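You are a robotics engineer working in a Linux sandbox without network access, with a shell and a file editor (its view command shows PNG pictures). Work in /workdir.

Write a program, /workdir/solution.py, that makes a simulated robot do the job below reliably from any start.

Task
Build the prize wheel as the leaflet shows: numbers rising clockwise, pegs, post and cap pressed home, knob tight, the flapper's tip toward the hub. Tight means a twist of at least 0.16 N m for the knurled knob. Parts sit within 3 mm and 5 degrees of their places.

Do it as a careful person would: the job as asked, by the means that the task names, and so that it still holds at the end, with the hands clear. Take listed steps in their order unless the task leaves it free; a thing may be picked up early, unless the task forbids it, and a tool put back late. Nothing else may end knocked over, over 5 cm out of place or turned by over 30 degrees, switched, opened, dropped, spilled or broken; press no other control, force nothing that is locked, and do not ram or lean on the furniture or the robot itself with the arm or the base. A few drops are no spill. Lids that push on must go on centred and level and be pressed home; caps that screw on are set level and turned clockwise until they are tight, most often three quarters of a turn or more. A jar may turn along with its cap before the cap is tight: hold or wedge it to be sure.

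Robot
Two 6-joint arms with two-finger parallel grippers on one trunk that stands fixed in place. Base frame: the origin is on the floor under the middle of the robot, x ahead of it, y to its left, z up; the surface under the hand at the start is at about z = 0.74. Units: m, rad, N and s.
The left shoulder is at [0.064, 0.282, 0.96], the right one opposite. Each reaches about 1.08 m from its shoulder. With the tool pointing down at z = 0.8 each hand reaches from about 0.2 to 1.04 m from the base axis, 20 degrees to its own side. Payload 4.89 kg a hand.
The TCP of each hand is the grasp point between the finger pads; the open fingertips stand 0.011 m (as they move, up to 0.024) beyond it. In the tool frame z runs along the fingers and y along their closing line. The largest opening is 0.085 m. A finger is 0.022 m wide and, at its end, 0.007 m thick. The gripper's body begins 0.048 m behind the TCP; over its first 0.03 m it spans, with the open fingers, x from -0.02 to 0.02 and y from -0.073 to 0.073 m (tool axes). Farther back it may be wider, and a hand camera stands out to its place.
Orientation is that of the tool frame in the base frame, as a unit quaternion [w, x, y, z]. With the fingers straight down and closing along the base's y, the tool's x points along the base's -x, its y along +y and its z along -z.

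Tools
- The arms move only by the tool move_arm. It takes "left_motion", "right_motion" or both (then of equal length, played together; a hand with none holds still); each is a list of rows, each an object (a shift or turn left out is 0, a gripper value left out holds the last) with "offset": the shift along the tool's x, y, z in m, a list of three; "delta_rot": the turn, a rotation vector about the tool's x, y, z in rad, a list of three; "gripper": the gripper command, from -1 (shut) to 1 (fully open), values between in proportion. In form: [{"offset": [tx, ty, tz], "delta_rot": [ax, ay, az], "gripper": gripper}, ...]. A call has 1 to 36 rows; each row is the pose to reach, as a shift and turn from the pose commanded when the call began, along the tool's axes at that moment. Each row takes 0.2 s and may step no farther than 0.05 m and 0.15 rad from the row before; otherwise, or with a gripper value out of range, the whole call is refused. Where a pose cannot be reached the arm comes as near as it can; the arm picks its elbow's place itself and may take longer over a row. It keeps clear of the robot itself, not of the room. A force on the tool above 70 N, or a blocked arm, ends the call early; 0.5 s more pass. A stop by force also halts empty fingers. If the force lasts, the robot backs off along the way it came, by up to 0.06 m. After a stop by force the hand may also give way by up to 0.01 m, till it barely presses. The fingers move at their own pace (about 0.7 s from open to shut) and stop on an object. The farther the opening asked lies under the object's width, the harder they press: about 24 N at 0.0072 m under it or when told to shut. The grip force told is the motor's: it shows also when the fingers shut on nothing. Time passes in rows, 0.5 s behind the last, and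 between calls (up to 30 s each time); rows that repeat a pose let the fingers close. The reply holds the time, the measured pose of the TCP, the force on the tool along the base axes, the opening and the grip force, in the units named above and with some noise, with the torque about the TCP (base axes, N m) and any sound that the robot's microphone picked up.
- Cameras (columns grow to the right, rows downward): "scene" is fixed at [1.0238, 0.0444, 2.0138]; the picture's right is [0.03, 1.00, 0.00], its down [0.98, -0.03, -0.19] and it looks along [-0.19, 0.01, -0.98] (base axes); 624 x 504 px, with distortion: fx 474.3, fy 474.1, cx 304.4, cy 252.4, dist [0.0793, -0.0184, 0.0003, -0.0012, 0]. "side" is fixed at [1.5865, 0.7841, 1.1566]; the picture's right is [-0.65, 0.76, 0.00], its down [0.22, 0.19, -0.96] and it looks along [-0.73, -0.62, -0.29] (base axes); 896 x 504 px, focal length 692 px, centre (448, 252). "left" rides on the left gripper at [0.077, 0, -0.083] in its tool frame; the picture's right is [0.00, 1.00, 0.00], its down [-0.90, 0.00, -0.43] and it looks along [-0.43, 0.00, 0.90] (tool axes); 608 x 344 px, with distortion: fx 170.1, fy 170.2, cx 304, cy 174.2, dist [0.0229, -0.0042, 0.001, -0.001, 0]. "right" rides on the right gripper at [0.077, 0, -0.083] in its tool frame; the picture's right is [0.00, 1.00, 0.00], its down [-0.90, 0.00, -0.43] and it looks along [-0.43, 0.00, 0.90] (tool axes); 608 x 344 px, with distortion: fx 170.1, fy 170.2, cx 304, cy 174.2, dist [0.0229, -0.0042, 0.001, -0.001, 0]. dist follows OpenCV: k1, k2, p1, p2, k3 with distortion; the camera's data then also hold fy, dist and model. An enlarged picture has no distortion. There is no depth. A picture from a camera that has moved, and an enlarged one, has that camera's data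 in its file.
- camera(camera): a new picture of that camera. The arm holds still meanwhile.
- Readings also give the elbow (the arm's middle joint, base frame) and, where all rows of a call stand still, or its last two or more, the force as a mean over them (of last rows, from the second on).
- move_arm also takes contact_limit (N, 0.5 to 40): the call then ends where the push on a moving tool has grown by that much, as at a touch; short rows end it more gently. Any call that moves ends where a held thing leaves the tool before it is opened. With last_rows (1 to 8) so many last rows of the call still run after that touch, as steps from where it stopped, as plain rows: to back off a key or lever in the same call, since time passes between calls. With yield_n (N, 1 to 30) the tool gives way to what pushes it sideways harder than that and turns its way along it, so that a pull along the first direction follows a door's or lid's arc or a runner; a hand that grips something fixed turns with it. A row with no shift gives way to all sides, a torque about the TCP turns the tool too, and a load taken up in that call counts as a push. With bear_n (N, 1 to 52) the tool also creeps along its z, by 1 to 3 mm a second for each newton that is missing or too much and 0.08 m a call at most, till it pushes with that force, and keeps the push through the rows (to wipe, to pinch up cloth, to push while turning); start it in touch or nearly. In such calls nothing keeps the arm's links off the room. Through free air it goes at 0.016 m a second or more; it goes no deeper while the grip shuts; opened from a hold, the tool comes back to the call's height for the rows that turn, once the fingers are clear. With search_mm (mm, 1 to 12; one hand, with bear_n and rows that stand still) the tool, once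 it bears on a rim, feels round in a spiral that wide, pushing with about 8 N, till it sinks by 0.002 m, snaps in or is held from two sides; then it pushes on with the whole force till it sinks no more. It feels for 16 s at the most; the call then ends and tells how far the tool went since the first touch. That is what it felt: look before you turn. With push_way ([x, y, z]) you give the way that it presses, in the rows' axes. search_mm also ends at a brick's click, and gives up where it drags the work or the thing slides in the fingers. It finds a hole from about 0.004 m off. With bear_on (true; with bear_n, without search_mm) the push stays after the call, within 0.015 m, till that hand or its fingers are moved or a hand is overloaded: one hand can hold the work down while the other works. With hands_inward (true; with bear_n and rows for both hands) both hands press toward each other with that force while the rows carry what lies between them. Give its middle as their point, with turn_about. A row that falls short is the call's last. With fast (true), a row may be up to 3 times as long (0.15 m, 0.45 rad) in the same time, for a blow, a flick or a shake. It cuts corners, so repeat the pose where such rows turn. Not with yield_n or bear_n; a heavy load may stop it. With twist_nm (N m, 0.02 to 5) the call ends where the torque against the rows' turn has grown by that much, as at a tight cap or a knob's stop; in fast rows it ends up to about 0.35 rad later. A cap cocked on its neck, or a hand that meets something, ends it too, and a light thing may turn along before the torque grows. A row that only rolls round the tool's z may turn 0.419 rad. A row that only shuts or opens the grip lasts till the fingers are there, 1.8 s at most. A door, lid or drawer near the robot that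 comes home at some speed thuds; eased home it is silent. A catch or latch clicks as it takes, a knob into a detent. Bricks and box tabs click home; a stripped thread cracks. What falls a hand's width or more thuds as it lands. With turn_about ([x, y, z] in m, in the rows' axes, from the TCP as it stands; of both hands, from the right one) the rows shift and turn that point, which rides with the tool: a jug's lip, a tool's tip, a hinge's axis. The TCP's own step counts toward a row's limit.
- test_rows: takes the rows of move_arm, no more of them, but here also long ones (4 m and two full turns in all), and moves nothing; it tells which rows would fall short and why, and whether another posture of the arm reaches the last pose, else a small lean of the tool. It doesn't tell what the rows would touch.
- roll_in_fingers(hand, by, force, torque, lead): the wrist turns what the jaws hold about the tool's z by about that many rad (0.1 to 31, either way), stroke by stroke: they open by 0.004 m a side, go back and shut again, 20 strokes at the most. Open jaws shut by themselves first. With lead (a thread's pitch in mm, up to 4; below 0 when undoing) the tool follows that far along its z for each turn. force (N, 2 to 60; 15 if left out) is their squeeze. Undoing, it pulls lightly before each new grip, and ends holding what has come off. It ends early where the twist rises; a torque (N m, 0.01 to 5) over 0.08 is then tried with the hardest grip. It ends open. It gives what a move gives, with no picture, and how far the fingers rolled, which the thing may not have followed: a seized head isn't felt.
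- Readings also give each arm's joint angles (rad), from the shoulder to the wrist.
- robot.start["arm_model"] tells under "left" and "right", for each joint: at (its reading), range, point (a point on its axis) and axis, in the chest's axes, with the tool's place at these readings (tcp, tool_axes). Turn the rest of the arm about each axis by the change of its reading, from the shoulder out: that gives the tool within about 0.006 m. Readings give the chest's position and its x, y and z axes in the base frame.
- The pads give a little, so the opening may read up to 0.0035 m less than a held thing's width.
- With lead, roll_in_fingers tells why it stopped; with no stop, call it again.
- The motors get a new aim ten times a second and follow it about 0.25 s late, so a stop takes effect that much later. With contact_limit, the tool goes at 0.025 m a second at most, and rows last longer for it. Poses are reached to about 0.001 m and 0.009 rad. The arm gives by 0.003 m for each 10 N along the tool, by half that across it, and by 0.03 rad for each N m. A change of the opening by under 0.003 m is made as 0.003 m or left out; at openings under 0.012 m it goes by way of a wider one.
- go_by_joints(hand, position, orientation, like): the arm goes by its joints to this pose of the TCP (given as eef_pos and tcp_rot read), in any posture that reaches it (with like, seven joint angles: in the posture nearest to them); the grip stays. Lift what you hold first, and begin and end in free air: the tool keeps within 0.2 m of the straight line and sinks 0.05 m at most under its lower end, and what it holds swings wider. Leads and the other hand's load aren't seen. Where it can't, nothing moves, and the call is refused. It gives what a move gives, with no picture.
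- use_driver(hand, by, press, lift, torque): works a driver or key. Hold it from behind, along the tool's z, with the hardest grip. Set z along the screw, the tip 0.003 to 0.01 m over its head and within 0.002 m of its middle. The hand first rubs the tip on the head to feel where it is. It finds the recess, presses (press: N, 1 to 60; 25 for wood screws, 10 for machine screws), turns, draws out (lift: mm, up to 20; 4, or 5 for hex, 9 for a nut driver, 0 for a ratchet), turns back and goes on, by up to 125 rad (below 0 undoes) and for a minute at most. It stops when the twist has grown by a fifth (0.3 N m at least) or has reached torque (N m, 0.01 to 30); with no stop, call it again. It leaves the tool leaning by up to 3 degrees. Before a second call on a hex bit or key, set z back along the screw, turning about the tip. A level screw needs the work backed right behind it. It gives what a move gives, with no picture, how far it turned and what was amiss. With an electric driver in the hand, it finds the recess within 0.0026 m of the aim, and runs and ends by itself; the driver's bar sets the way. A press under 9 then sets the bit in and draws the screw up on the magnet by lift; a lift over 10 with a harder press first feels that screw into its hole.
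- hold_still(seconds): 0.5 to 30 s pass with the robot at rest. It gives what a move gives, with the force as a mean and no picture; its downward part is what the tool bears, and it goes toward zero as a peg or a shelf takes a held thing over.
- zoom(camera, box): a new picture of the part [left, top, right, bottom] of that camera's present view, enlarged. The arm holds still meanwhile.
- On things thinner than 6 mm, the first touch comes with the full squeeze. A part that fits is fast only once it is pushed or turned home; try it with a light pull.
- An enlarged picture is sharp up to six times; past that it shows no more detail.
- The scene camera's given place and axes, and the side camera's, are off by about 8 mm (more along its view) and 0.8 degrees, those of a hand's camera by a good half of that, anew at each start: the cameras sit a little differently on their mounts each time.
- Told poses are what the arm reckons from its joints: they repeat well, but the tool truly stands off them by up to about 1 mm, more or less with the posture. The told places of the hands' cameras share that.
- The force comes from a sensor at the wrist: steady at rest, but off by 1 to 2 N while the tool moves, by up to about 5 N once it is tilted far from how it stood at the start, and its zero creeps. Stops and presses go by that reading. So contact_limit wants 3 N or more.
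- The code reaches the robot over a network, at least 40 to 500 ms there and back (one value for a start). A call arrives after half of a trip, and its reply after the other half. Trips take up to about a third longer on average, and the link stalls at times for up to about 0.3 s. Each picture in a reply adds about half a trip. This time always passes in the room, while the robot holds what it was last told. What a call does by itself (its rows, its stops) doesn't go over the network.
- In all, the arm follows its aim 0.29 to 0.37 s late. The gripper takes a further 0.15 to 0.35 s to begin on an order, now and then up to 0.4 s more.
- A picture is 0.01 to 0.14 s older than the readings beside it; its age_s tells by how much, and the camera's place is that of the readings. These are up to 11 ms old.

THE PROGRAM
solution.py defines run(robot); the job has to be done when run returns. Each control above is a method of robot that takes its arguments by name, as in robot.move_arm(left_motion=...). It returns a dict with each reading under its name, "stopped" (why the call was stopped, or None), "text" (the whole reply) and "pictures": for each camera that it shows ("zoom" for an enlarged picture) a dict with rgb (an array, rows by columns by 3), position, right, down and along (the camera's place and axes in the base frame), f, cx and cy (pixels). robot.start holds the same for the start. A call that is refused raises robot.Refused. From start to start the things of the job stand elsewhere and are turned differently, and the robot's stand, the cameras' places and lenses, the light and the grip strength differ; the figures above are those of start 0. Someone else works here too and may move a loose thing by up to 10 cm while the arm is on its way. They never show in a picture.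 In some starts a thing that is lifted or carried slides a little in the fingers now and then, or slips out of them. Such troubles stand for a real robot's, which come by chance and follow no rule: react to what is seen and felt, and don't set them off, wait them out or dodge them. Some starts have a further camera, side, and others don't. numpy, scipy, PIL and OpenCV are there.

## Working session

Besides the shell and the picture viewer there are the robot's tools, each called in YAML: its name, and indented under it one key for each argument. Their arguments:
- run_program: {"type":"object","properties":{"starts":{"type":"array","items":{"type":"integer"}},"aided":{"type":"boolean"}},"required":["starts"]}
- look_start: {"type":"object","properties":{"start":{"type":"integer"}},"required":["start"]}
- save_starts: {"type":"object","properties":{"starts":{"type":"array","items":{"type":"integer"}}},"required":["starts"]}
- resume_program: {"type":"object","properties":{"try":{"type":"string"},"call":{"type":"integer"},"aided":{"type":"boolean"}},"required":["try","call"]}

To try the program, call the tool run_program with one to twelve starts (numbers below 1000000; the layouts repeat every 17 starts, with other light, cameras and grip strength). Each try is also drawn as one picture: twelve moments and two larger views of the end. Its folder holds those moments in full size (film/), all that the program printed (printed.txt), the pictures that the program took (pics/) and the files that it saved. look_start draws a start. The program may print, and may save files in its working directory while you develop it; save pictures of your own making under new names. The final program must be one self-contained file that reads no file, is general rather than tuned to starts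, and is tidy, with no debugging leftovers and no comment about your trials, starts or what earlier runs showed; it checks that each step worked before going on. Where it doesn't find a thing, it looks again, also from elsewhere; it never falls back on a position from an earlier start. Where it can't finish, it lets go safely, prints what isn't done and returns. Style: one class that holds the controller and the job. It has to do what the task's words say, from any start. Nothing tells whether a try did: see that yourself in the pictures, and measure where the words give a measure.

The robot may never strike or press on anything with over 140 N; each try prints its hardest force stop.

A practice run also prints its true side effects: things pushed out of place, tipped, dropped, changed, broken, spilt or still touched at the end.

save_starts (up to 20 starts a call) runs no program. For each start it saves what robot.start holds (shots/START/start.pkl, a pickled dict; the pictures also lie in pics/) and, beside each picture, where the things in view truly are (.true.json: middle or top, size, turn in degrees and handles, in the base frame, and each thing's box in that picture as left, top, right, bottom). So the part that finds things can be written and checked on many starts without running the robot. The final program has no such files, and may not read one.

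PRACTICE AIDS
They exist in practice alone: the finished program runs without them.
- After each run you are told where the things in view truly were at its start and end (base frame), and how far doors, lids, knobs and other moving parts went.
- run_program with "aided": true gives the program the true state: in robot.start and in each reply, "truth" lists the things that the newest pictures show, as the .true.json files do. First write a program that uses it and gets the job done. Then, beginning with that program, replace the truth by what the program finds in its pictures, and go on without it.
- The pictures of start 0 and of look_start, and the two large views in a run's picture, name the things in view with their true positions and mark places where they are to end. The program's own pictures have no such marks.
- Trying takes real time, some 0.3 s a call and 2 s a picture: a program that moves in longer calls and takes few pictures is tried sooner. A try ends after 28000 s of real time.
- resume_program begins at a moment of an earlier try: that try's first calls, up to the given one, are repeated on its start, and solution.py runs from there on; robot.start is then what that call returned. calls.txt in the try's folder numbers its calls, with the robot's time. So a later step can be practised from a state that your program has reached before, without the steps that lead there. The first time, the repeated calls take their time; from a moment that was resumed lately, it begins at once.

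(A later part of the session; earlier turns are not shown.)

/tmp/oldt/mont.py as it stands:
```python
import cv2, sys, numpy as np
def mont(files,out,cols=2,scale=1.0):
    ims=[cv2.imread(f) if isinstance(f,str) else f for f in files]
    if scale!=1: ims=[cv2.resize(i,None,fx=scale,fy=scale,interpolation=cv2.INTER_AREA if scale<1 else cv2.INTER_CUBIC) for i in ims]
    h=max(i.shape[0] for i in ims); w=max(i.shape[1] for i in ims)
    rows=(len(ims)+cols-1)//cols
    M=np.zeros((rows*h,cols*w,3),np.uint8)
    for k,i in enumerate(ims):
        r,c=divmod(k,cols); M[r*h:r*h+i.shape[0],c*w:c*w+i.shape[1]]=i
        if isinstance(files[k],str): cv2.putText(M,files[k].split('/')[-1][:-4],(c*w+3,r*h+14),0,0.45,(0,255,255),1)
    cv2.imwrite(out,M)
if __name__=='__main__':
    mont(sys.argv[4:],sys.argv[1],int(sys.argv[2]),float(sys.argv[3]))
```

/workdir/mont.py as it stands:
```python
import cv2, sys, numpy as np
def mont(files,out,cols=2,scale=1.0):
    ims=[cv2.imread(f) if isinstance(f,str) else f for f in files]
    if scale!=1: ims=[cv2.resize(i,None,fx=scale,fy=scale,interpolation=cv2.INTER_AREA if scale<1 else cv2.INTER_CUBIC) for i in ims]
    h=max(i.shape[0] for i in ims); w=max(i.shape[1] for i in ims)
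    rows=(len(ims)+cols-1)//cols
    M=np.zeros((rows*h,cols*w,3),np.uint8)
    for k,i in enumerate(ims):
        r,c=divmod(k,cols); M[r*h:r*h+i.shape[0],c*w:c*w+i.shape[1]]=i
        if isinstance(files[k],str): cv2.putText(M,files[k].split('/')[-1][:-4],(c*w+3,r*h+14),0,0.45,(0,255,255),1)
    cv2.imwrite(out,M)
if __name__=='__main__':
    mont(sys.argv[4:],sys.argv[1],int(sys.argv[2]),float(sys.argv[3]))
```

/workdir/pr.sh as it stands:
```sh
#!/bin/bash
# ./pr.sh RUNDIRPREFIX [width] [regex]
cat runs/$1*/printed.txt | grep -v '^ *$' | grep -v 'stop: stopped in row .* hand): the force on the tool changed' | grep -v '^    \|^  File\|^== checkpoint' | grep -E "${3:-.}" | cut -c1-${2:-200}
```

run_program:
  starts: [170,171,172,174,175,177,179,182]

```text
start 170: the program ran to its end; ended at 379 s after 342 calls; force stops 0; side effects: none; picture: runs/048_start170/film.png
truly, at the start (base frame, m): thrust bearing middle [0.986, 0.152, 0.745], turned -78.0 degrees; wooden wheel middle [0.892, -0.356, 0.752], turned -171.0 degrees; red segment middle [0.587, 0.289, 0.746], turned -137.0 degrees; yellow segment middle [0.529, 0.459, 0.746], turned -18.0 degrees; green segment middle [0.694, 0.461, 0.746], turned -76.0 degrees; white segment middle [0.73, 0.288, 0.746], turned 101.0 degrees; blue segment middle [0.933, 0.394, 0.746], turned 153.0 degrees; orange segment middle [0.903, 0.281, 0.746], turned -147.0 degrees; hub cover middle [0.48, -0.439, 0.748], turned 178.0 degrees; red flapper middle [0.706, 0.197, 0.745], turned 40.0 degrees; brass peg middle [0.805, -0.167, 0.745], turned 94.0 degrees; brass peg middle [0.597, -0.317, 0.745], turned -128.0 degrees; brass peg middle [0.566, 0.095, 0.745], turned 177.0 degrees; brass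 peg middle [0.668, -0.164, 0.745], turned -170.0 degrees; brass peg middle [0.622, -0.095, 0.745], turned -81.0 degrees; brass peg middle [0.606, -0.248, 0.745], turned 66.0 degrees
truly, at the end (base frame, m): thrust bearing middle [0.74, -0.04, 0.767], turned -67.0 degrees; wooden wheel middle [0.885, -0.091, 0.764], turned -170.0 degrees; red segment middle [0.587, 0.289, 0.746], turned -137.0 degrees; yellow segment middle [0.529, 0.459, 0.746], turned -18.0 degrees; green segment middle [0.694, 0.461, 0.746], turned -76.0 degrees; white segment middle [0.73, 0.288, 0.746], turned 101.0 degrees; blue segment middle [0.933, 0.394, 0.746], turned 153.0 degrees; orange segment middle [0.903, 0.281, 0.746], turned -147.0 degrees; hub cover middle [0.48, -0.439, 0.748], turned 178.0 degrees; red flapper middle [0.706, 0.197, 0.745], turned 40.0 degrees; brass peg middle [0.805, -0.167, 0.745], turned 94.0 degrees; brass peg middle [0.597, -0.317, 0.745], turned -128.0 degrees; brass peg middle [0.566, 0.095, 0.745], turned 177.0 degrees; brass peg middle [0.611, 0.489, 0.745], turned 89.0 degrees; brass peg middle [0.609, 0.065, 0.745], turned -120.0 degrees; brass peg middle [0.606, -0.248, 0.745], turned 66.0 degrees
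lan wheel right  tilt -12 w38 cost 0.5 turn 0 
[336 368s] locate wheel 0.5903 (891.3 -99.4 0.1 h-20.4 t0.0) v023
[336 368s] locate cap 0.9815 (939.2 40.5 -0.1 h0.0 t0.0) v024
   stop: stopped in row 2 (right hand): the force on the tool changed by as much as was asked; the commanded pose now l
[338 370s] at grasp [ 0.32  0.01  7.59  3.25  1.86 -3.15] [ 0.8 -0.2  3.3]
Setback: the fingers met something at the wheel.
Not done: wheel, segment 1, segment 2, segment 3, segment 4, segment 5, segment 6, peg 1, peg 2, peg 3, peg 4, peg 5, peg 6, cover, knob, post, flapper, cap.
real 622 s, 342 calls

start 171: the program ran to its end; ended at 309 s after 309 calls; force stops 0; side effects: none; picture: runs/048_start171/film.png
truly, at the start (base frame, m): thrust bearing middle [0.416, -0.331, 0.745], turned -111.0 degrees; wooden wheel middle [0.553, 0.374, 0.752], turned 71.0 degrees; red segment middle [0.54, -0.505, 0.746], turned -9.0 degrees; yellow segment middle [0.701, -0.556, 0.746], turned 90.0 degrees; green segment middle [0.725, -0.283, 0.746], turned 172.0 degrees; white segment middle [0.532, -0.267, 0.746], turned -104.0 degrees; blue segment middle [0.767, -0.437, 0.746], turned -172.0 degrees; orange segment middle [0.385, -0.014, 0.746], turned 103.0 degrees; hub cover middle [0.866, 0.307, 0.748], turned 25.0 degrees; red flapper middle [0.746, -0.157, 0.745], turned -77.0 degrees; brass peg middle [0.805, -0.071, 0.745], turned -124.0 degrees; brass peg middle [0.691, 0.109, 0.745], turned 161.0 degrees; brass peg middle [0.537, 0.127, 0.745], turned -147.0 degrees; brass peg middle [0.635, -0.22, 0.745], turned -87.0 degrees; brass peg middle [0.469, -0.14, 0.745], turned 80.0 degrees; brass peg middle [0.817, -0.291, 0.745], turned 50.0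 degrees
truly, at the end (base frame, m): thrust bearing middle [0.61, -0.011, 0.767], turned -87.0 degrees; wooden wheel middle [0.487, 0.076, 0.766], turned 70.0 degrees; red segment middle [0.54, -0.505, 0.746], turned -9.0 degrees; yellow segment middle [0.701, -0.556, 0.746], turned 90.0 degrees; green segment middle [0.725, -0.283, 0.746], turned 172.0 degrees; white segment middle [0.532, -0.267, 0.746], turned -104.0 degrees; blue segment middle [0.767, -0.437, 0.746], turned -172.0 degrees; orange segment middle [0.383, -0.015, 0.746], turned 101.0 degrees; hub cover middle [0.866, 0.307, 0.748], turned 25.0 degrees; red flapper middle [0.746, -0.157, 0.745], turned -77.0 degrees; brass peg middle [0.805, -0.071, 0.745], turned -124.0 degrees; brass peg middle [0.691, 0.109, 0.745], turned 161.0 degrees; brass peg middle [0.537, 0.127, 0.745], turned -147.0 degrees; brass peg middle [0.635, -0.22, 0.745], turned -87.0 degrees; brass peg middle [0.469, -0.14, 0.745], turned 80.0 degrees; brass peg middle [0.817, -0.291, 0.745], turned 50.0 degrees
 the fingers met something at the wheel.
[274 285s] work base 0.8742 (610.6 -8.7 0.1 h-89.9 t0.0)
[275 285s] locate leaflet 0.9998 (838.0 -29.1 0.1 h-179.9 t61.0) v025
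[285 285s] seek ['peg 6'] left
[295 285s] seek ['peg 6'] right
== checkpoint 305 real 556
[305 285s] plan wheel left  tilt 0 w38 cost 0.1 turn 0 
[307 304s] locate wheel 0.4649 (495.4 64.1 -0.1 h-20.7 t0.0) v026
Setback: the wheel isn't where it was.
Not done: wheel, segment 1, segment 2, segment 3, segment 4, segment 5, segment 6, peg 1, peg 2, peg 3, peg 4, peg 5, peg 6, cover, knob, post, flapper, cap.
real 565 s, 309 calls

start 172: the program ran to its end; ended at 452 s after 332 calls; force stops 0; side effects: none; picture: runs/048_start172/film.png
truly, at the start (base frame, m): thrust bearing middle [0.976, 0.154, 0.745], turned -106.0 degrees; wooden wheel middle [0.827, -0.462, 0.752], turned 86.0 degrees; red segment middle [0.794, 0.141, 0.746], turned 80.0 degrees; yellow segment middle [0.762, 0.296, 0.746], turned -156.0 degrees; green segment middle [0.936, 0.294, 0.746], turned -174.0 degrees; white segment middle [0.714, 0.172, 0.746], turned 87.0 degrees; blue segment middle [0.862, 0.425, 0.746], turned 171.0 degrees; orange segment middle [0.591, 0.32, 0.746], turned 54.0 degrees; hub cover middle [0.525, -0.465, 0.748], turned 61.0 degrees; red flapper middle [0.467, 0.148, 0.745], turned 132.0 degrees; brass peg middle [0.691, -0.29, 0.745], turned -151.0 degrees; brass peg middle [0.587, -0.136, 0.745], turned 39.0 degrees; brass peg middle [0.664, -0.222, 0.745], turned -108.0 degrees; brass peg middle [0.676, 0.068, 0.745], turned -167.0 degrees; brass peg middle [0.861, 0.054, 0.745], turned 23.0 degrees; brass peg middle [0.663, -0.056, 0.745], turned 53.0 degrees
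truly, at the end (base frame, m): thrust bearing middle [0.79, -0.14, 0.767], turned -133.0 degrees; wooden wheel middle [0.79, -0.14, 0.784], turned -70.0 degrees; red segment middle [0.765, -0.073, 0.79], turned -160.0 degrees; yellow segment middle [0.836, -0.084, 0.79], turned 140.0 degrees; green segment middle [0.936, 0.294, 0.746], turned -174.0 degrees; white segment middle [0.714, 0.172, 0.746], turned 87.0 degrees; blue segment middle [0.862, 0.425, 0.746], turned 171.0 degrees; orange segment middle [0.591, 0.32, 0.746], turned 54.0 degrees; hub cover middle [0.525, -0.465, 0.748], turned 61.0 degrees; red flapper middle [0.467, 0.148, 0.745], turned 132.0 degrees; brass peg middle [0.683, -0.331, 0.745], turned 144.0 degrees; brass peg middle [0.587, -0.136, 0.745], turned 39.0 degrees; brass peg middle [0.664, -0.222, 0.745], turned -108.0 degrees; brass peg middle [0.676, 0.068, 0.745], turned -167.0 degrees; brass peg middle [0.861, 0.054, 0.745], turned 23.0 degrees; brass peg middle [0.62, -0.57, 0.745], turned -119.0 degrees
4s] locate wheel 0.9843 (790.4 -141.0 32.0 h80.2 t0.0) v040
[327 446s] load segment 2 0.9567 (836.9 -85.2 55.5 h49.4 t0.2) v041 [ 0.21 -0.02  0.04  0.82 -0.3   8.92]
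   stop: stopped in row 2 (right hand): the force on the tool changed by as much as was asked; the commanded pose now l
[328 448s] down segment 2 -0.2469 [ 0.6 -0.3  1.7] [ 0.1   0.32  7.75  0.59  0.92 -5.12]
[331 451s] locate wheel 0.9779 (790.5 -141.2 31.9 h80.2 t0.0) v042
[332 451s] inspect segment 2 0.935 (836.8 -84.6 43.8 h50.2 t0.0) v043 [ 0.11  0.64 -0.1   0.    0.    0.34]
== checkpoint 332 real 610
real 610 s, 332 calls

start 174: the program ran to its end; ended at 383 s after 282 calls; force stops 0; side effects: none; picture: runs/048_start174/film.png
truly, at the start (base frame, m): thrust bearing middle [0.838, 0.269, 0.745], turned 108.0 degrees; wooden wheel middle [0.964, -0.426, 0.752], turned -37.0 degrees; red segment middle [0.999, 0.02, 0.746], turned 147.0 degrees; yellow segment middle [0.733, 0.332, 0.746], turned 89.0 degrees; green segment middle [0.987, 0.363, 0.746], turned 11.0 degrees; white segment middle [0.522, 0.197, 0.746], turned 96.0 degrees; blue segment middle [0.538, 0.331, 0.746], turned 1.0 degrees; orange segment middle [0.694, 0.094, 0.746], turned 75.0 degrees; hub cover middle [0.707, -0.469, 0.748], turned 95.0 degrees; red flapper middle [0.604, -0.012, 0.745], turned 180.0 degrees; brass peg middle [0.665, -0.068, 0.745], turned -98.0 degrees; brass peg middle [0.751, -0.353, 0.745], turned -67.0 degrees; brass peg middle [0.914, -0.071, 0.745], turned 105.0 degrees; brass peg middle [0.702, -0.293, 0.745], turned 158.0 degrees; brass peg middle [0.431, -0.411, 0.745], turned 151.0 degrees; brass peg middle [0.83, 0.078, 0.745], turned 52.0 degrees
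truly, at the end (base frame, m): thrust bearing middle [0.79, -0.14, 0.767], turned 89.0 degrees; wooden wheel middle [0.767, -0.282, 0.768], turned -35.0 degrees; red segment middle [0.999, 0.02, 0.746], turned 147.0 degrees; yellow segment middle [0.733, 0.332, 0.746], turned 89.0 degrees; green segment middle [0.987, 0.363, 0.746], turned 11.0 degrees; white segment middle [0.522, 0.197, 0.746], turned 96.0 degrees; blue segment middle [0.538, 0.331, 0.746], turned 1.0 degrees; orange segment middle [0.694, 0.094, 0.746], turned 75.0 degrees; hub cover middle [0.707, -0.469, 0.748], turned 95.0 degrees; red flapper middle [0.604, -0.012, 0.745], turned 180.0 degrees; brass peg middle [0.62, 0.049, 0.745], turned 59.0 degrees; brass peg middle [0.761, -0.35, 0.745], turned 18.0 degrees; brass peg middle [0.617, 0.246, 0.745], turned 89.0 degrees; brass peg middle [0.703, -0.292, 0.745], turned 70.0 degrees; brass peg middle [0.431, -0.411, 0.745], turned 151.0 degrees; brass peg middle [0.83, 0.078, 0.745], turned 52.0 degrees
cover 0.8415 (708.1 -470.2 -0.1 h0.0 t0.0) v032
[278 374s] locate peg 5 0 (904.3 -305.3 5.0 h-81.0 t90.0) v033
[278 374s] locate peg 6 0 (866.9 -394.4 5.0 h-159.4 t90.0) v034
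   stop: stopped in row 1 (right hand): the force on the tool changed by as much as was asked; the commanded pose now l
[280 378s] at grasp [ 0.25 -0.45 12.34 -1.04 -3.87  3.55] [ 0.3 -1.6  0.7]
Setback: the fingers met something at the wheel.
Not done: wheel, segment 1, segment 2, segment 3, segment 4, segment 5, segment 6, peg 1, peg 2, peg 3, peg 4, peg 5, peg 6, cover, knob, post, flapper, cap.
real 555 s, 282 calls

start 175: the program ran to its end; ended at 377 s after 378 calls; force stops 0; side effects: none; picture: runs/048_start175/film.png
truly, at the start (base frame, m): thrust bearing middle [0.85, 0.263, 0.745], turned -99.0 degrees; wooden wheel middle [0.938, -0.329, 0.752], turned 37.0 degrees; red segment middle [0.725, 0.292, 0.746], turned 81.0 degrees; yellow segment middle [0.621, 0.488, 0.746], turned -3.0 degrees; green segment middle [0.739, 0.47, 0.746], turned 27.0 degrees; white segment middle [0.502, 0.32, 0.746], turned -56.0 degrees; blue segment middle [0.603, 0.367, 0.746], turned 96.0 degrees; orange segment middle [0.946, 0.374, 0.746], turned -178.0 degrees; hub cover middle [0.558, -0.486, 0.748], turned -159.0 degrees; red flapper middle [0.916, 0.045, 0.745], turned 127.0 degrees; brass peg middle [0.516, -0.255, 0.745], turned 11.0 degrees; brass peg middle [0.622, -0.347, 0.745], turned 167.0 degrees; brass peg middle [0.884, -0.02, 0.745], turned 70.0 degrees; brass peg middle [0.871, -0.072, 0.745], turned 68.0 degrees; brass peg middle [0.687, -0.17, 0.745], turned 28.0 degrees; brass peg middle [0.903, -0.119, 0.745], turned 44.0 degrees
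truly, at the end (base frame, m): thrust bearing middle [0.761, -0.146, 0.752], turned -115.0 degrees; wooden wheel middle [0.938, -0.329, 0.752], turned 37.0 degrees; red segment middle [0.725, 0.292, 0.746], turned 81.0 degrees; yellow segment middle [0.621, 0.488, 0.746], turned -3.0 degrees; green segment middle [0.739, 0.47, 0.746], turned 27.0 degrees; white segment middle [0.502, 0.32, 0.746], turned -56.0 degrees; blue segment middle [0.603, 0.367, 0.746], turned 96.0 degrees; orange segment middle [0.946, 0.374, 0.746], turned -178.0 degrees; hub cover middle [0.558, -0.486, 0.748], turned -159.0 degrees; red flapper middle [0.916, 0.045, 0.745], turned 127.0 degrees; brass peg middle [0.516, -0.255, 0.745], turned 11.0 degrees; brass peg middle [0.622, -0.347, 0.745], turned 167.0 degrees; brass peg middle [0.884, -0.02, 0.745], turned 70.0 degrees; brass peg middle [0.871, -0.072, 0.745], turned 68.0 degrees; brass peg middle [0.687, -0.17, 0.745], turned 28.0 degrees; brass peg middle [0.903, -0.119, 0.745], turned 44.0 degrees
 seek ['bearing'] [0.74 0.16 0.74]
[341 338s] seek ['bearing'] [ 0.54 -0.04  0.74]
[352 346s] seek ['bearing'] [ 0.74 -0.24  0.74]
[363 354s] seek ['bearing'] [ 0.94 -0.04  0.74]
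[376 369s] locate base 0.9381 (739.8 -39.2 0.3 h90.3 t0.0) v012
[377 369s] inspect bearing 0.1828 (737.0 -37.9 22.3 h90.3 t0.0) v013 [1.28 2.78 0.01 0.   0.   0.  ]
== checkpoint 377 real 604
Setback: the bearing isn't to be seen.
Not done: bearing, wheel, segment 1, segment 2, segment 3, segment 4, segment 5, segment 6, peg 1, peg 2, peg 3, peg 4, peg 5, peg 6, cover, knob, post, flapper, cap.
real 608 s, 378 calls

start 177: the program ran to its end; ended at 456 s after 375 calls; force stops 0; side effects: none; picture: runs/048_start177/film.png
truly, at the start (base frame, m): thrust bearing middle [0.666, 0.153, 0.745], turned -102.0 degrees; wooden wheel middle [0.957, -0.355, 0.752], turned 163.0 degrees; red segment middle [0.879, 0.238, 0.746], turned 107.0 degrees; yellow segment middle [1.06, 0.324, 0.746], turned -113.0 degrees; green segment middle [0.88, 0.374, 0.746], turned -176.0 degrees; white segment middle [0.566, 0.213, 0.746], turned 70.0 degrees; blue segment middle [0.706, 0.347, 0.746], turned -32.0 degrees; orange segment middle [1.069, 0.171, 0.746], turned -86.0 degrees; hub cover middle [0.509, -0.391, 0.748], turned 26.0 degrees; red flapper middle [0.606, 0.109, 0.745], turned -100.0 degrees; brass peg middle [0.625, 0.043, 0.745], turned 107.0 degrees; brass peg middle [0.757, -0.34, 0.745], turned 28.0 degrees; brass peg middle [0.952, -0.033, 0.745], turned -34.0 degrees; brass peg middle [0.672, -0.142, 0.745], turned -96.0 degrees; brass peg middle [0.658, -0.335, 0.745], turned -93.0 degrees; brass peg middle [0.699, -0.298, 0.745], turned 88.0 degrees
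truly, at the end (base frame, m): thrust bearing middle [0.759, -0.098, 0.767], turned -110.0 degrees; wooden wheel middle [0.957, -0.355, 0.752], turned 163.0 degrees; red segment middle [0.879, 0.238, 0.746], turned 107.0 degrees; yellow segment middle [1.06, 0.324, 0.746], turned -113.0 degrees; green segment middle [0.88, 0.374, 0.746], turned -176.0 degrees; white segment middle [0.566, 0.213, 0.746], turned 70.0 degrees; blue segment middle [0.706, 0.347, 0.746], turned -32.0 degrees; orange segment middle [1.069, 0.171, 0.746], turned -86.0 degrees; hub cover middle [0.509, -0.391, 0.748], turned 26.0 degrees; red flapper middle [0.606, 0.109, 0.745], turned -100.0 degrees; brass peg middle [0.625, 0.043, 0.745], turned 107.0 degrees; brass peg middle [0.757, -0.34, 0.745], turned 28.0 degrees; brass peg middle [0.952, -0.033, 0.745], turned -34.0 degrees; brass peg middle [0.672, -0.142, 0.745], turned -96.0 degrees; brass peg middle [0.658, -0.335, 0.745], turned -93.0 degrees; brass peg middle [0.699, -0.298, 0.745], turned 88.0 degrees
['bearing'] [0.79 0.11 0.74]
[338 405s] seek ['bearing'] [ 0.59 -0.09  0.74]
[349 416s] seek ['bearing'] [ 0.79 -0.29  0.74]
[360 427s] seek ['bearing'] [ 0.99 -0.09  0.74]
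[373 447s] locate base 0.8535 (789.9 -90.0 0.0 h89.6 t0.0) v012
[374 447s] inspect bearing 0.2348 (788.6 -94.7 22.0 h89.6 t0.0) v013 [-4.66  1.24  0.01  0.    0.    0.  ]
== checkpoint 374 real 622
Setback: the bearing isn't to be seen.
Not done: bearing, wheel, segment 1, segment 2, segment 3, segment 4, segment 5, segment 6, peg 1, peg 2, peg 3, peg 4, peg 5, peg 6, cover, knob, post, flapper, cap.
real 626 s, 375 calls

start 179: the program ran to its end; ended at 532 s after 454 calls; force stops 0; side effects: none; picture: runs/048_start179/film.png
truly, at the start (base frame, m): thrust bearing middle [0.991, -0.019, 0.745], turned -81.0 degrees; wooden wheel middle [0.918, -0.498, 0.752], turned -18.0 degrees; red segment middle [0.826, 0.111, 0.746], turned -89.0 degrees; yellow segment middle [0.668, 0.29, 0.746], turned -16.0 degrees; green segment middle [0.845, 0.319, 0.746], turned 87.0 degrees; white segment middle [1.039, 0.219, 0.746], turned -9.0 degrees; blue segment middle [0.964, 0.07, 0.746], turned -172.0 degrees; orange segment middle [0.933, 0.198, 0.746], turned 106.0 degrees; hub cover middle [0.666, -0.574, 0.748], turned 56.0 degrees; red flapper middle [0.72, 0.162, 0.745], turned -40.0 degrees; brass peg middle [0.738, -0.269, 0.745], turned -112.0 degrees; brass peg middle [0.654, -0.453, 0.745], turned -113.0 degrees; brass peg middle [0.667, -0.371, 0.745], turned 85.0 degrees; brass peg middle [0.593, -0.464, 0.745], turned -94.0 degrees; brass peg middle [1.02, -0.126, 0.745], turned 44.0 degrees; brass peg middle [0.645, -0.238, 0.745], turned 133.0 degrees
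truly, at the end (base frame, m): thrust bearing middle [0.84, -0.14, 0.767], turned -117.0 degrees; wooden wheel middle [0.725, -0.282, 0.77], turned -19.0 degrees; red segment middle [0.826, 0.111, 0.746], turned -89.0 degrees; yellow segment middle [0.668, 0.29, 0.746], turned -16.0 degrees; green segment middle [0.845, 0.319, 0.746], turned 87.0 degrees; white segment middle [1.039, 0.219, 0.746], turned -9.0 degrees; blue segment middle [0.964, 0.07, 0.746], turned -172.0 degrees; orange segment middle [0.933, 0.198, 0.746], turned 106.0 degrees; hub cover middle [0.666, -0.574, 0.748], turned 56.0 degrees; red flapper middle [0.72, 0.162, 0.745], turned -40.0 degrees; brass peg middle [0.738, -0.269, 0.745], turned -112.0 degrees; brass peg middle [0.654, -0.453, 0.745], turned -113.0 degrees; brass peg middle [0.666, -0.371, 0.745], turned 173.0 degrees; brass peg middle [0.593, -0.464, 0.745], turned -94.0 degrees; brass peg middle [0.724, -0.434, 0.745], turned 118.0 degrees; knurled knob middle [0.694, 0.018, 0.749], turned -104.0 degrees
el 0.6984 (728.2 -292.1 -0.2 h12.0 t0.0) v027
[450 522s] locate peg 1 0.8063 (710.7 -445.4 5.0 h35.1 t90.0) v028
[450 522s] locate peg 4 0 (780.9 -423.7 5.0 h37.4 t90.0) v029
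   stop: stopped in row 1 (right hand): the force on the tool changed by as much as was asked; the commanded pose now l
[452 526s] at grasp [ 0.15  0.   13.59  5.66 -2.83  0.  ] [ 0.6 -0.6  0.4]
Setback: the fingers met something at the wheel.
Not done: wheel, segment 1, segment 2, segment 3, segment 4, segment 5, segment 6, peg 1, peg 2, peg 3, peg 4, peg 5, peg 6, cover, knob, post, flapper, cap.
real 771 s, 454 calls

start 182: the program ran to its end; ended at 423 s after 248 calls; force stops 0; side effects: none; picture: runs/048_start182/film.png
truly, at the start (base frame, m): thrust bearing middle [1.028, 0.039, 0.745], turned 48.0 degrees; wooden wheel middle [0.753, -0.474, 0.752], turned 41.0 degrees; red segment middle [0.578, 0.413, 0.746], turned 43.0 degrees; yellow segment middle [0.703, 0.361, 0.746], turned -80.0 degrees; green segment middle [0.867, 0.447, 0.746], turned -52.0 degrees; white segment middle [0.473, 0.272, 0.746], turned 81.0 degrees; blue segment middle [0.777, 0.215, 0.746], turned -124.0 degrees; orange segment middle [0.659, 0.149, 0.746], turned -135.0 degrees; hub cover middle [0.484, -0.449, 0.748], turned 142.0 degrees; red flapper middle [0.593, 0.253, 0.745], turned 40.0 degrees; brass peg middle [0.632, -0.215, 0.745], turned -26.0 degrees; brass peg middle [0.895, -0.109, 0.745], turned 162.0 degrees; brass peg middle [0.615, -0.09, 0.745], turned -75.0 degrees; brass peg middle [0.579, 0.018, 0.745], turned -170.0 degrees; brass peg middle [0.723, -0.27, 0.745], turned 125.0 degrees; brass peg middle [0.522, -0.336, 0.745], turned 18.0 degrees
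truly, at the end (base frame, m): thrust bearing middle [0.74, -0.09, 0.767], turned 51.0 degrees; wooden wheel middle [0.865, -0.194, 0.764], turned 41.0 degrees; red segment middle [0.578, 0.413, 0.746], turned 43.0 degrees; yellow segment middle [0.703, 0.361, 0.746], turned -80.0 degrees; green segment middle [0.867, 0.447, 0.746], turned -52.0 degrees; white segment middle [0.473, 0.272, 0.746], turned 81.0 degrees; blue segment middle [0.777, 0.215, 0.746], turned -124.0 degrees; orange segment middle [0.659, 0.149, 0.746], turned -135.0 degrees; hub cover middle [0.484, -0.449, 0.748], turned 142.0 degrees; red flapper middle [0.593, 0.253, 0.745], turned 40.0 degrees; brass peg middle [0.632, -0.215, 0.745], turned -26.0 degrees; brass peg middle [0.564, 0.141, 0.745], turned 29.0 degrees; brass peg middle [0.564, 0.084, 0.745], turned 60.0 degrees; brass peg middle [0.579, 0.018, 0.745], turned -170.0 degrees; brass peg middle [0.723, -0.27, 0.745], turned 125.0 degrees; brass peg middle [0.522, -0.336, 0.745], turned 18.0 degrees
70.0 -0.2 h0.1 t61.0) v020
== checkpoint 242 real 538
[242 390s] plan wheel right  tilt 0 w38 cost 0.3 turn 0 
[244 412s] locate wheel 0.63 (871.0 -197.0 0.0 h12.1 t0.0) v021
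   stop: stopped in row 2 (right hand): the force on the tool changed by as much as was asked; the commanded pose now l
[246 416s] at grasp [ 0.73  0.18  7.63  2.92 -8.45  3.17] [-0.9 -0.9  1.6]
Setback: the fingers met something at the wheel.
Not done: wheel, segment 1, segment 2, segment 3, segment 4, segment 5, segment 6, peg 1, peg 2, peg 3, peg 4, peg 5, peg 6, cover, knob, post, flapper, cap.
real 553 s, 248 calls
```

```bash
cd /workdir && for s in 170 171 172 174 175 177 179 182; do echo "--- $s"; ./pr.sh 048_start$s 130 'TEST|atop|Setback|locate (wheel|bearing|segment)|plan (wheel|bearing|segm)' | head -24; done
```

```text
--- 170
[45 62s] plan bearing left  tilt -35 w48 cost 0.7 turn 0 
[47 78s] locate bearing 0.9392 (984.0 152.6 -0.3 h0.0 t0.0) v001
TESTPLAN ['bearing', 'wheel', 'segment 1', 'segment 2']
TESTDROP bearing [-78.43  -8.22] [660.99 -48.68]
Setback: the bearing was dropped for a test.
[69 115s] locate bearing 0.5024 (631.3 -52.6 0.1 h0.0 t0.0) v003
Setback: the bearing isn't where it was.
[103 121s] plan bearing right  tilt 12 w48 cost 0.6 turn 0 
[105 141s] locate bearing 0.6925 (631.4 -53.5 7.2 h0.2 t16.0) v005
[141 212s] plan wheel right  tilt 0 w38 cost 0.0 turn 0 
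[143 216s] locate wheel 0.9784 (891.3 -356.4 -0.2 h-21.0 t0.0) v015
TESTDROP wheel [144.17 -50.46] [883.45 -90.63]
Setback: the wheel was dropped for a test.
[176 235s] plan wheel right  tilt -12 w38 cost 0.4 turn 0 
[178 252s] locate wheel 0.6159 (895.7 -93.5 0.2 h-20.4 t0.0) v017
Setback: the fingers met something at the wheel.
[247 291s] plan wheel right  tilt 12 w38 cost 0.4 turn 0 
[251 307s] locate wheel 0.6067 (881.9 -96.5 0.0 h-17.7 t0.0) v020
Setback: the fingers met something at the wheel.
[333 354s] atop peg 6 0.4172 1.169 (901.7 -72.2 29.5 h-104.0 t90.0)
[333 354s] atop peg 6 0.4172 1.074 (896.1 -111.9 29.5 h85.3 t90.0)
[333 354s] atop peg 6 0.3596 1.345 (896.4 -157.5 17.5 h-81.3 t90.0)
[333 354s] atop peg 6 0.3596 1.366 (903.5 -192.9 17.5 h103.3 t90.0)
[333 354s] atop peg 6 0.3197 1.302 (781.6 -90.8 22.6 h90.4 t87.8)
--- 171
[44 61s] plan bearing left  tilt -12 w48 cost 0.3 turn 0 
[46 78s] locate bearing 0.8243 (415.5 -331.2 -0.2 h0.0 t0.0) v001
TESTPLAN ['bearing', 'wheel', 'segment 1', 'segment 2']
TESTDROP bearing [ 57.29 -39.38] [668.01 -47.99]
Setback: the bearing was dropped for a test.
[66 94s] plan bearing right  tilt 12 w48 cost 0.4 turn 0 
[69 112s] locate bearing 0.5159 (694.7 -70.8 0.1 h0.0 t0.0) v003
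Setback: the bearing isn't where it was.
[151 153s] atop bearing 0.6068 1.613 (693.8 -69.5 7.9 h1.7 t19.7)
[151 153s] plan bearing right  tilt 0 w48 cost 2.6 turn 0 [0.43 0.2 ]
[153 157s] locate bearing 0.9111 (693.3 -69.2 8.6 h3.8 t22.0) v007
[153 157s] plan bearing right  tilt 0 w48 cost 2.7 turn 0 [ 0.63 -0.4 ]
[155 159s] locate bearing 0.8965 (693.3 -69.0 8.6 h6.0 t22.0) v008
[163 176s] plan bearing right  tilt 0 w48 cost 0.3 turn 0 
[165 178s] locate bearing 0.8904 (632.7 -396.4 -0.2 h-90.0 t0.0) v009
[183 203s] plan wheel left  tilt 0 w38 cost 0.0 turn 0 
[186 210s] locate wheel 0.9702 (553.5 373.8 -0.1 h-19.5 t0.0) v016
TESTDROP wheel [-121.92   86.26] [488.4   77.83]
Setback: the wheel was dropped for a test.
[229 228s] plan wheel right  tilt 0 w38 cost 0.1 turn 0 
[231 247s] locate wheel 0.6579 (491.1 87.1 -0.1 h-19.2 t0.0) v018
[231 247s] locate segment 6 0.6652 (384.2 -13.4 -0.0 h10.4 t0.0) v019
Setback: the fingers met something at the wheel.
[267 256s] plan wheel right  tilt 0 w38 cost 0.2 turn 0 
--- 172
[43 65s] plan bearing left  tilt -24 w48 cost 0.5 turn 0 
[45 82s] locate bearing 0.8501 (975.4 154.4 -0.0 h0.0 t0.0) v001
TESTPLAN ['bearing', 'wheel', 'segment 1', 'segment 2']
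TESTDROP bearing [-30.74 -15.05] [ 759.23 -155.54]
Setback: the bearing was dropped for a test.
[134 156s] atop bearing 0.3151 1.09 (775.2 -153.4 73.0 h-3.9 t29.2)
[134 156s] atop bearing 0.3151 1.09 (775.2 -153.4 73.0 h-3.9 t29.2)
[134 156s] plan bearing right  tilt 0 w48 cost 2.5 turn 0 [ 0.62 -0.57]
[136 162s] locate bearing 0.9285 (760.0 -156.6 22.2 h-3.9 t0.0) v005
[136 162s] plan bearing right  tilt 0 w48 cost 2.5 turn 0 [ 0.62 -0.57]
[138 165s] locate bearing 0.8608 (759.9 -156.5 22.1 h-3.9 t0.0) v006
[146 181s] plan bearing right  tilt 0 w48 cost 0.2 turn 0 
[147 181s] locate bearing 0.8115 (621.9 -572.1 -0.2 h-30.0 t0.0) v007
[170 221s] plan wheel right  tilt 0 w38 cost 0.0 turn 0 
[172 223s] locate wheel 0.979 (827.2 -462.4 -0.2 h-4.1 t0.0) v014
TESTDROP wheel [ -37.47 -201.21] [ 752.72 -341.55]
Setback: the wheel was dropped for a test.
[218 268s] locate wheel 0.04875 (748.0 -351.7 0.0 h6.0 t0.0) v017
[218 268s] plan wheel right  tilt 0 w38 cost 0.1 turn 0 
[221 279s] locate wheel 0.3294 (742.3 -329.2 0.0 h-56.0 t0.0) v020
Setback: the wheel isn't where it was.
[236 286s] plan wheel right  tilt 0 w38 cost 0.1 turn 0 
[239 304s] locate wheel 0.9243 (773.2 -424.6 -0.3 h4.8 t0.0) v022
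[255 332s] locate wheel 0.9365 (790.6 -139.9 31.5 h80.1 t0.0) v025
--- 174
[43 66s] plan bearing left  tilt -12 w48 cost 0.3 turn 0 
[45 82s] locate bearing 0.8218 (837.5 270.0 -0.2 h0.0 t0.0) v001
TESTPLAN ['bearing', 'wheel', 'segment 1', 'segment 2']
TESTDROP bearing [-46.65   4.36] [ 743.88 -136.02]
Setback: the bearing was dropped for a test.
[134 160s] atop bearing 0.3523 1.613 (742.7 -136.9 19.8 h0.1 t9.2)
[134 160s] plan bearing left  tilt 0 w48 cost 2.5 turn 0 [0.62 0.25]
[137 171s] locate bearing 0.6036 (743.3 -136.2 19.1 h0.2 t9.2) v005
[146 188s] plan bearing right  tilt 0 w48 cost 0.2 turn 0 
[149 197s] locate bearing 0.8958 (620.7 245.5 -0.1 h0.0 t0.0) v006
[189 274s] plan wheel right  tilt -12 w38 cost 0.3 turn 0 
[191 279s] locate wheel 0.9244 (964.8 -426.3 -0.0 h-7.3 t0.0) v016
TESTDROP wheel [ -34.19 -132.19] [ 756.53 -272.68]
Setback: the wheel was dropped for a test.
[220 293s] plan wheel right  tilt 0 w38 cost 0.0 turn 0 
[222 314s] locate wheel 0.6309 (779.2 -277.0 -0.0 h-6.6 t0.0) v018
Setback: the fingers met something at the wheel.
[248 323s] plan wheel right  tilt 0 w38 cost 0.0 turn 0 
[250 344s] locate wheel 0.7002 (779.7 -278.0 -0.1 h-5.9 t0.0) v024
Setback: the fingers met something at the wheel.
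[276 353s] plan wheel right  tilt 0 w38 cost 0.0 turn 0 
[278 374s] locate wheel 0.6756 (774.9 -288.9 0.0 h-7.7 t0.0) v030
Setback: the fingers met something at the wheel.
--- 175
[44 69s] plan bearing left  tilt 0 w48 cost 0.2 turn 0 
[46 87s] locate bearing 0.8477 (849.5 262.9 -0.1 h0.0 t0.0) v001
TESTPLAN ['bearing', 'wheel', 'segment 1', 'segment 2']
TESTDROP bearing [ 14.02 -60.8 ] [ 754.35 -100.25]
Setback: the bearing was dropped for a test.
Setback: the bearing isn't to be seen.
Setback: the bearing isn't to be seen.
Setback: the bearing isn't to be seen.
Setback: the bearing isn't to be seen.
--- 177
[43 75s] plan bearing right  tilt 0 w48 cost 0.2 turn 0 
[45 97s] locate bearing 0.849 (666.2 152.5 -0.3 h0.0 t0.0) v001
TESTPLAN ['bearing', 'wheel', 'segment 1', 'segment 2']
TESTDROP bearing [-30.11  -6.92] [759.98 -97.92]
Setback: the bearing was dropped for a test.
Setback: the bearing isn't to be seen.
[213 275s] atop bearing 0.4702 0.97 (726.9 -65.2 17.1 h0.2 t9.4)
Setback: the bearing isn't to be seen.
Setback: the bearing isn't to be seen.
Setback: the bearing isn't to be seen.
--- 179
[44 66s] plan bearing left  tilt -35 w48 cost 0.9 turn 0 
[46 84s] locate bearing 0.943 (989.7 -19.1 -0.3 h0.0 t0.0) v001
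TESTPLAN ['bearing', 'wheel', 'segment 1', 'segment 2']
TESTDROP bearing [ 63.07 -17.64] [ 903.6  -157.83]
Setback: the bearing was dropped for a test.
[66 102s] plan bearing right  tilt 12 w48 cost 0.5 turn 0 
[69 123s] locate bearing 0.5036 (945.5 -170.7 0.0 h0.0 t0.0) v003
Setback: the bearing isn't where it was.
[153 192s] atop bearing 0.8041 1.745 (944.2 -169.2 7.2 h0.7 t17.8)
[153 192s] plan bearing right  tilt -24 w48 cost 3.4 turn 0 [ 0.55 -0.63]
[155 196s] locate bearing 0.8722 (943.5 -169.2 6.8 h1.3 t17.5) v007
[163 214s] plan bearing right  tilt 0 w48 cost 0.3 turn 0 
[165 216s] locate bearing 0.8678 (546.7 -632.9 -0.3 h-90.0 t0.0) v008
[190 261s] plan wheel right  tilt 0 w38 cost 0.0 turn 0 
[192 264s] locate wheel 0.9756 (918.8 -498.6 0.0 h12.0 t0.0) v014
TESTDROP wheel [-113.48 -140.07] [ 727.19 -280.14]
Setback: the wheel was dropped for a test.
[280 346s] atop post 0.3346 1.077 (662.0 -85.5 14.5 h0.0 t0.0)
[280 346s] atop post 0.1223 1.298 (966.3 72.2 25.9 h0.0 t0.0)
[280 346s] plan wheel right  tilt 0 w38 cost 0.1 turn 0 
[282 356s] locate wheel 0.6792 (733.8 -291.8 -0.0 h11.0 t0.0) v016
Setback: the fingers met something at the wheel.
[363 426s] atop post 0.3325 1.037 (662.0 -85.4 14.5 h0.0 t0.0)
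[363 426s] plan wheel right  tilt 0 w38 cost 0.2 turn 0 
--- 182
[44 76s] plan bearing left  tilt -45 w48 cost 1.2 turn 0 
[46 99s] locate bearing 0.9514 (1027.0 39.1 -0.3 h0.0 t0.0) v001
TESTPLAN ['bearing', 'wheel', 'segment 1', 'segment 2']
TESTDROP bearing [15.37 75.13] [755.14 -15.62]
Setback: the bearing was dropped for a test.
[133 192s] atop bearing 0.3941 1.746 (752.8 -15.3 15.7 h0.0 t8.0)
[133 192s] plan bearing left  tilt 0 w48 cost 2.5 turn 0 [0.56 0.3 ]
[135 197s] locate bearing 0.6934 (754.8 -15.8 16.3 h-0.1 t8.1) v005
[143 215s] plan bearing right  tilt 0 w48 cost 0.2 turn 0 
[146 225s] locate bearing 0.9071 (562.1 299.3 -0.2 h0.0 t0.0) v006
[180 294s] plan wheel right  tilt 0 w38 cost 0.0 turn 0 
[183 302s] locate wheel 0.9986 (752.4 -474.3 -0.2 h11.4 t0.0) v015
TESTDROP wheel [ 124.14 -102.37] [ 863.93 -192.71]
Setback: the wheel was dropped for a test.
[206 325s] plan wheel right  tilt 0 w38 cost 0.1 turn 0 
[208 347s] locate wheel 0.6672 (867.1 -201.2 -0.0 h13.5 t0.0) v017
Setback: the fingers met something at the wheel.
[224 357s] plan wheel right  tilt 0 w38 cost 0.1 turn 0 
[226 379s] locate wheel 0.5951 (870.9 -193.3 0.0 h12.3 t0.0) v019
Setback: the fingers met something at the wheel.
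[242 390s] plan wheel right  tilt 0 w38 cost 0.3 turn 0 
[244 412s] locate wheel 0.63 (871.0 -197.0 0.0 h12.1 t0.0) v021
Setback: the fingers met something at the wheel.
```

```bash
cd /workdir && python3 mont.py /tmp/m.png 3 0.7 runs/048_start170/v017*.jpg runs/048_start171/v018*.jpg runs/048_start174/v018*.jpg runs/048_start179/v016*.jpg runs/048_start182/v017*.jpg runs/048_start172/v020*.jpg runs/048_start175/v004*.jpg runs/048_start177/v005*.jpg runs/048_start172/v005*.jpg; ./pr.sh 048_start172 150 | sed -n '/TESTDROP wheel/,$p' | head -60
```

```text
TESTDROP wheel [ -37.47 -201.21] [ 752.72 -341.55]
Setback: the wheel was dropped for a test.
[185 243s] work base 0.919 (789.8 -140.6 0.1 h90.1 t0.0)
[186 243s] locate leaflet 0.989 (560.9 -121.4 0.0 h0.3 t61.0) v015
[196 243s] seek ['peg 6'] left
[206 243s] seek ['peg 6'] right
[216 243s] plan peg 5 left  tilt 0 w36 cost 2.7 turn 0 [0.54 0.17]
[218 268s] locate peg 5 0.8333 (669.8 -204.7 4.9 h-110.6 t90.0) v016
[218 268s] locate wheel 0.04875 (748.0 -351.7 0.0 h6.0 t0.0) v017
[218 268s] locate rack 1 (624.7 -197.3 -0.0 h90.2 t0.0) v018
[218 268s] locate peg 6 0.8533 (670.0 -204.7 4.9 h-108.9 t90.0) v019
[218 268s] plan wheel right  tilt 0 w38 cost 0.1 turn 0 
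[221 279s] locate wheel 0.3294 (742.3 -329.2 0.0 h-56.0 t0.0) v020
Setback: the wheel isn't where it was.
[225 286s] work base 0.9611 (789.8 -140.6 0.1 h90.1 t0.0)
[226 286s] locate leaflet 0.9892 (560.9 -121.4 0.0 h0.3 t61.0) v021
[236 286s] plan wheel right  tilt 0 w38 cost 0.1 turn 0 
[239 304s] locate wheel 0.9243 (773.2 -424.6 -0.3 h4.8 t0.0) v022
[239 304s] locate peg 6 0.8889 (699.1 -319.4 5.0 h-131.0 t90.0) v023
[241 307s] at grasp [-0.61  0.86  0.47 -1.    1.73 -2.71] [ 0.1  0.5 -0.3]
[242 309s] grip 0.0374 0.038 [-1.4  0.5  2.7]
[248 322s] load wheel 0.9593 (790.6 -141.1 91.5 h75.2 t0.2) v024 [-0.02 -0.22  0.05 -0.17  0.66  0.24]
[249 326s] down wheel -0.4995 [-0.2  0.   1.7] [ 0.72  0.22  7.5   4.83 -3.4  -0.88]
[255 332s] locate wheel 0.9365 (790.6 -139.9 31.5 h80.1 t0.0) v025
[255 332s] plan segment 1 left  tilt 0 w53 cost 0.1 turn 0 
[258 341s] locate segment 1 1 (794.5 140.9 -0.3 h-9.3 t0.0) v026
[258 341s] locate segment 4 0.9854 (714.0 171.3 -0.2 h-3.0 t0.0) v027
[260 344s] at grasp [ 0.33 -0.07  0.08  0.46  5.64  5.08] [ 0.2 -0.6 -0.2]
[261 347s] grip 0.0528 0.0527 [-0.1 -0.5 -0.2]
TESTDROP segment 1 [-68.97 440.87] [721.22 300.54]
Setback: the segment 1 was dropped for a test.
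[267 357s] work wheel 0.8807 (790.6 -140.5 31.6 h80.1 t0.0)
[268 357s] locate leaflet 0.9885 (560.9 -121.4 0.0 h0.3 t61.0) v028
[278 357s] plan segment 1 left  tilt 0 w53 cost 0.5 turn 0 
[281 375s] locate segment 1 0.8816 (680.6 312.3 -0.1 h-39.5 t0.0) v029
[281 375s] locate segment 2 0.9784 (762.5 296.1 -0.4 h115.0 t0.0) v030
[281 375s] locate segment 6 0.8707 (590.1 318.4 -0.0 h-35.4 t0.0) v031
[283 379s] at grasp [-0.2  -1.01  0.03  1.81  0.85 -7.81] [-0.1  1.   0.2]
[284 381s] grip 0.0528 0.0527 [-0.1  0.3 -0.2]
[288 389s] locate wheel 0.9833 (790.9 -139.7 31.8 h80.1 t0.0) v032
[290 391s] load segment 1 0.9412 (760.9 -72.7 55.8 h110.1 t0.5) v033 [ 4.67  0.37 -0.11 -0.9  -2.98  0.18]
[291 393s] down segment 1 0.5762 [ 0.1 -1.   1.4] [-0.48 -0.1   8.56 -1.13  2.54 -1.77]
[294 396s] locate wheel 0.9984 (790.6 -140.0 31.9 h80.1 t0.0) v034
[295 396s] inspect segment 1 0.8254 (764.1 -71.4 44.2 h108.8 t0.0) v035 [  0.48   1.32   0.29   0.     0.   -23.3 ]
[295 396s] plan segment 2 left  tilt -12 w53 cost 0.3 turn 0 
[297 400s] locate segment 2 0.9679 (762.3 296.5 -0.5 h114.9 t0.0) v036
[299 403s] at grasp [ 0.57 -0.33 -0.26  1.96 -1.28 -6.88] [ 0.5  0.  -0.2]
[300 405s] grip 0.0528 0.0527 [ 0.7  0.3 -0.4]
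TESTDROP segment 2 [-35.71 291.53] [754.65 151.35]
Setback: the segment 2 was dropped for a test.
[306 416s] work wheel 0.8803 (790.5 -140.9 31.9 h80.1 t0.0)
[307 416s] locate leaflet 0.9886 (560.9 -121.4 0.0 h0.3 t61.0) v037
[317 416s] plan segment 2 right  tilt -12 w53 cost 0.4 turn 0 
[319 433s] locate segment 2 0.9487 (771.8 130.1 -0.2 h129.0 t0.0) v038
[319 433s] locate segment 4 0.9934 (714.8 171.7 -0.2 h-2.8 t0.0) v039
[321 437s] at grasp [ 0.13 -0.08 -0.06 -0.81 -1.16 -6.48] [0.2 0.1 0. ]
[322 439s] grip 0.0528 0.0527 [ 0.  -0.1 -0.2]
[325 444s] locate wheel 0.9843 (790.4 -141.0 32.0 h80.2 t0.0) v040
[327 446s] load segment 2 0.9567 (836.9 -85.2 55.5 h49.4 t0.2) v041 [ 0.21 -0.02  0.04  0.82 -0.3   8.92]
[328 448s] down segment 2 -0.2469 [ 0.6 -0.3  1.7] [ 0.1   0.32  7.75  0.59  0.92 -5.12]
```

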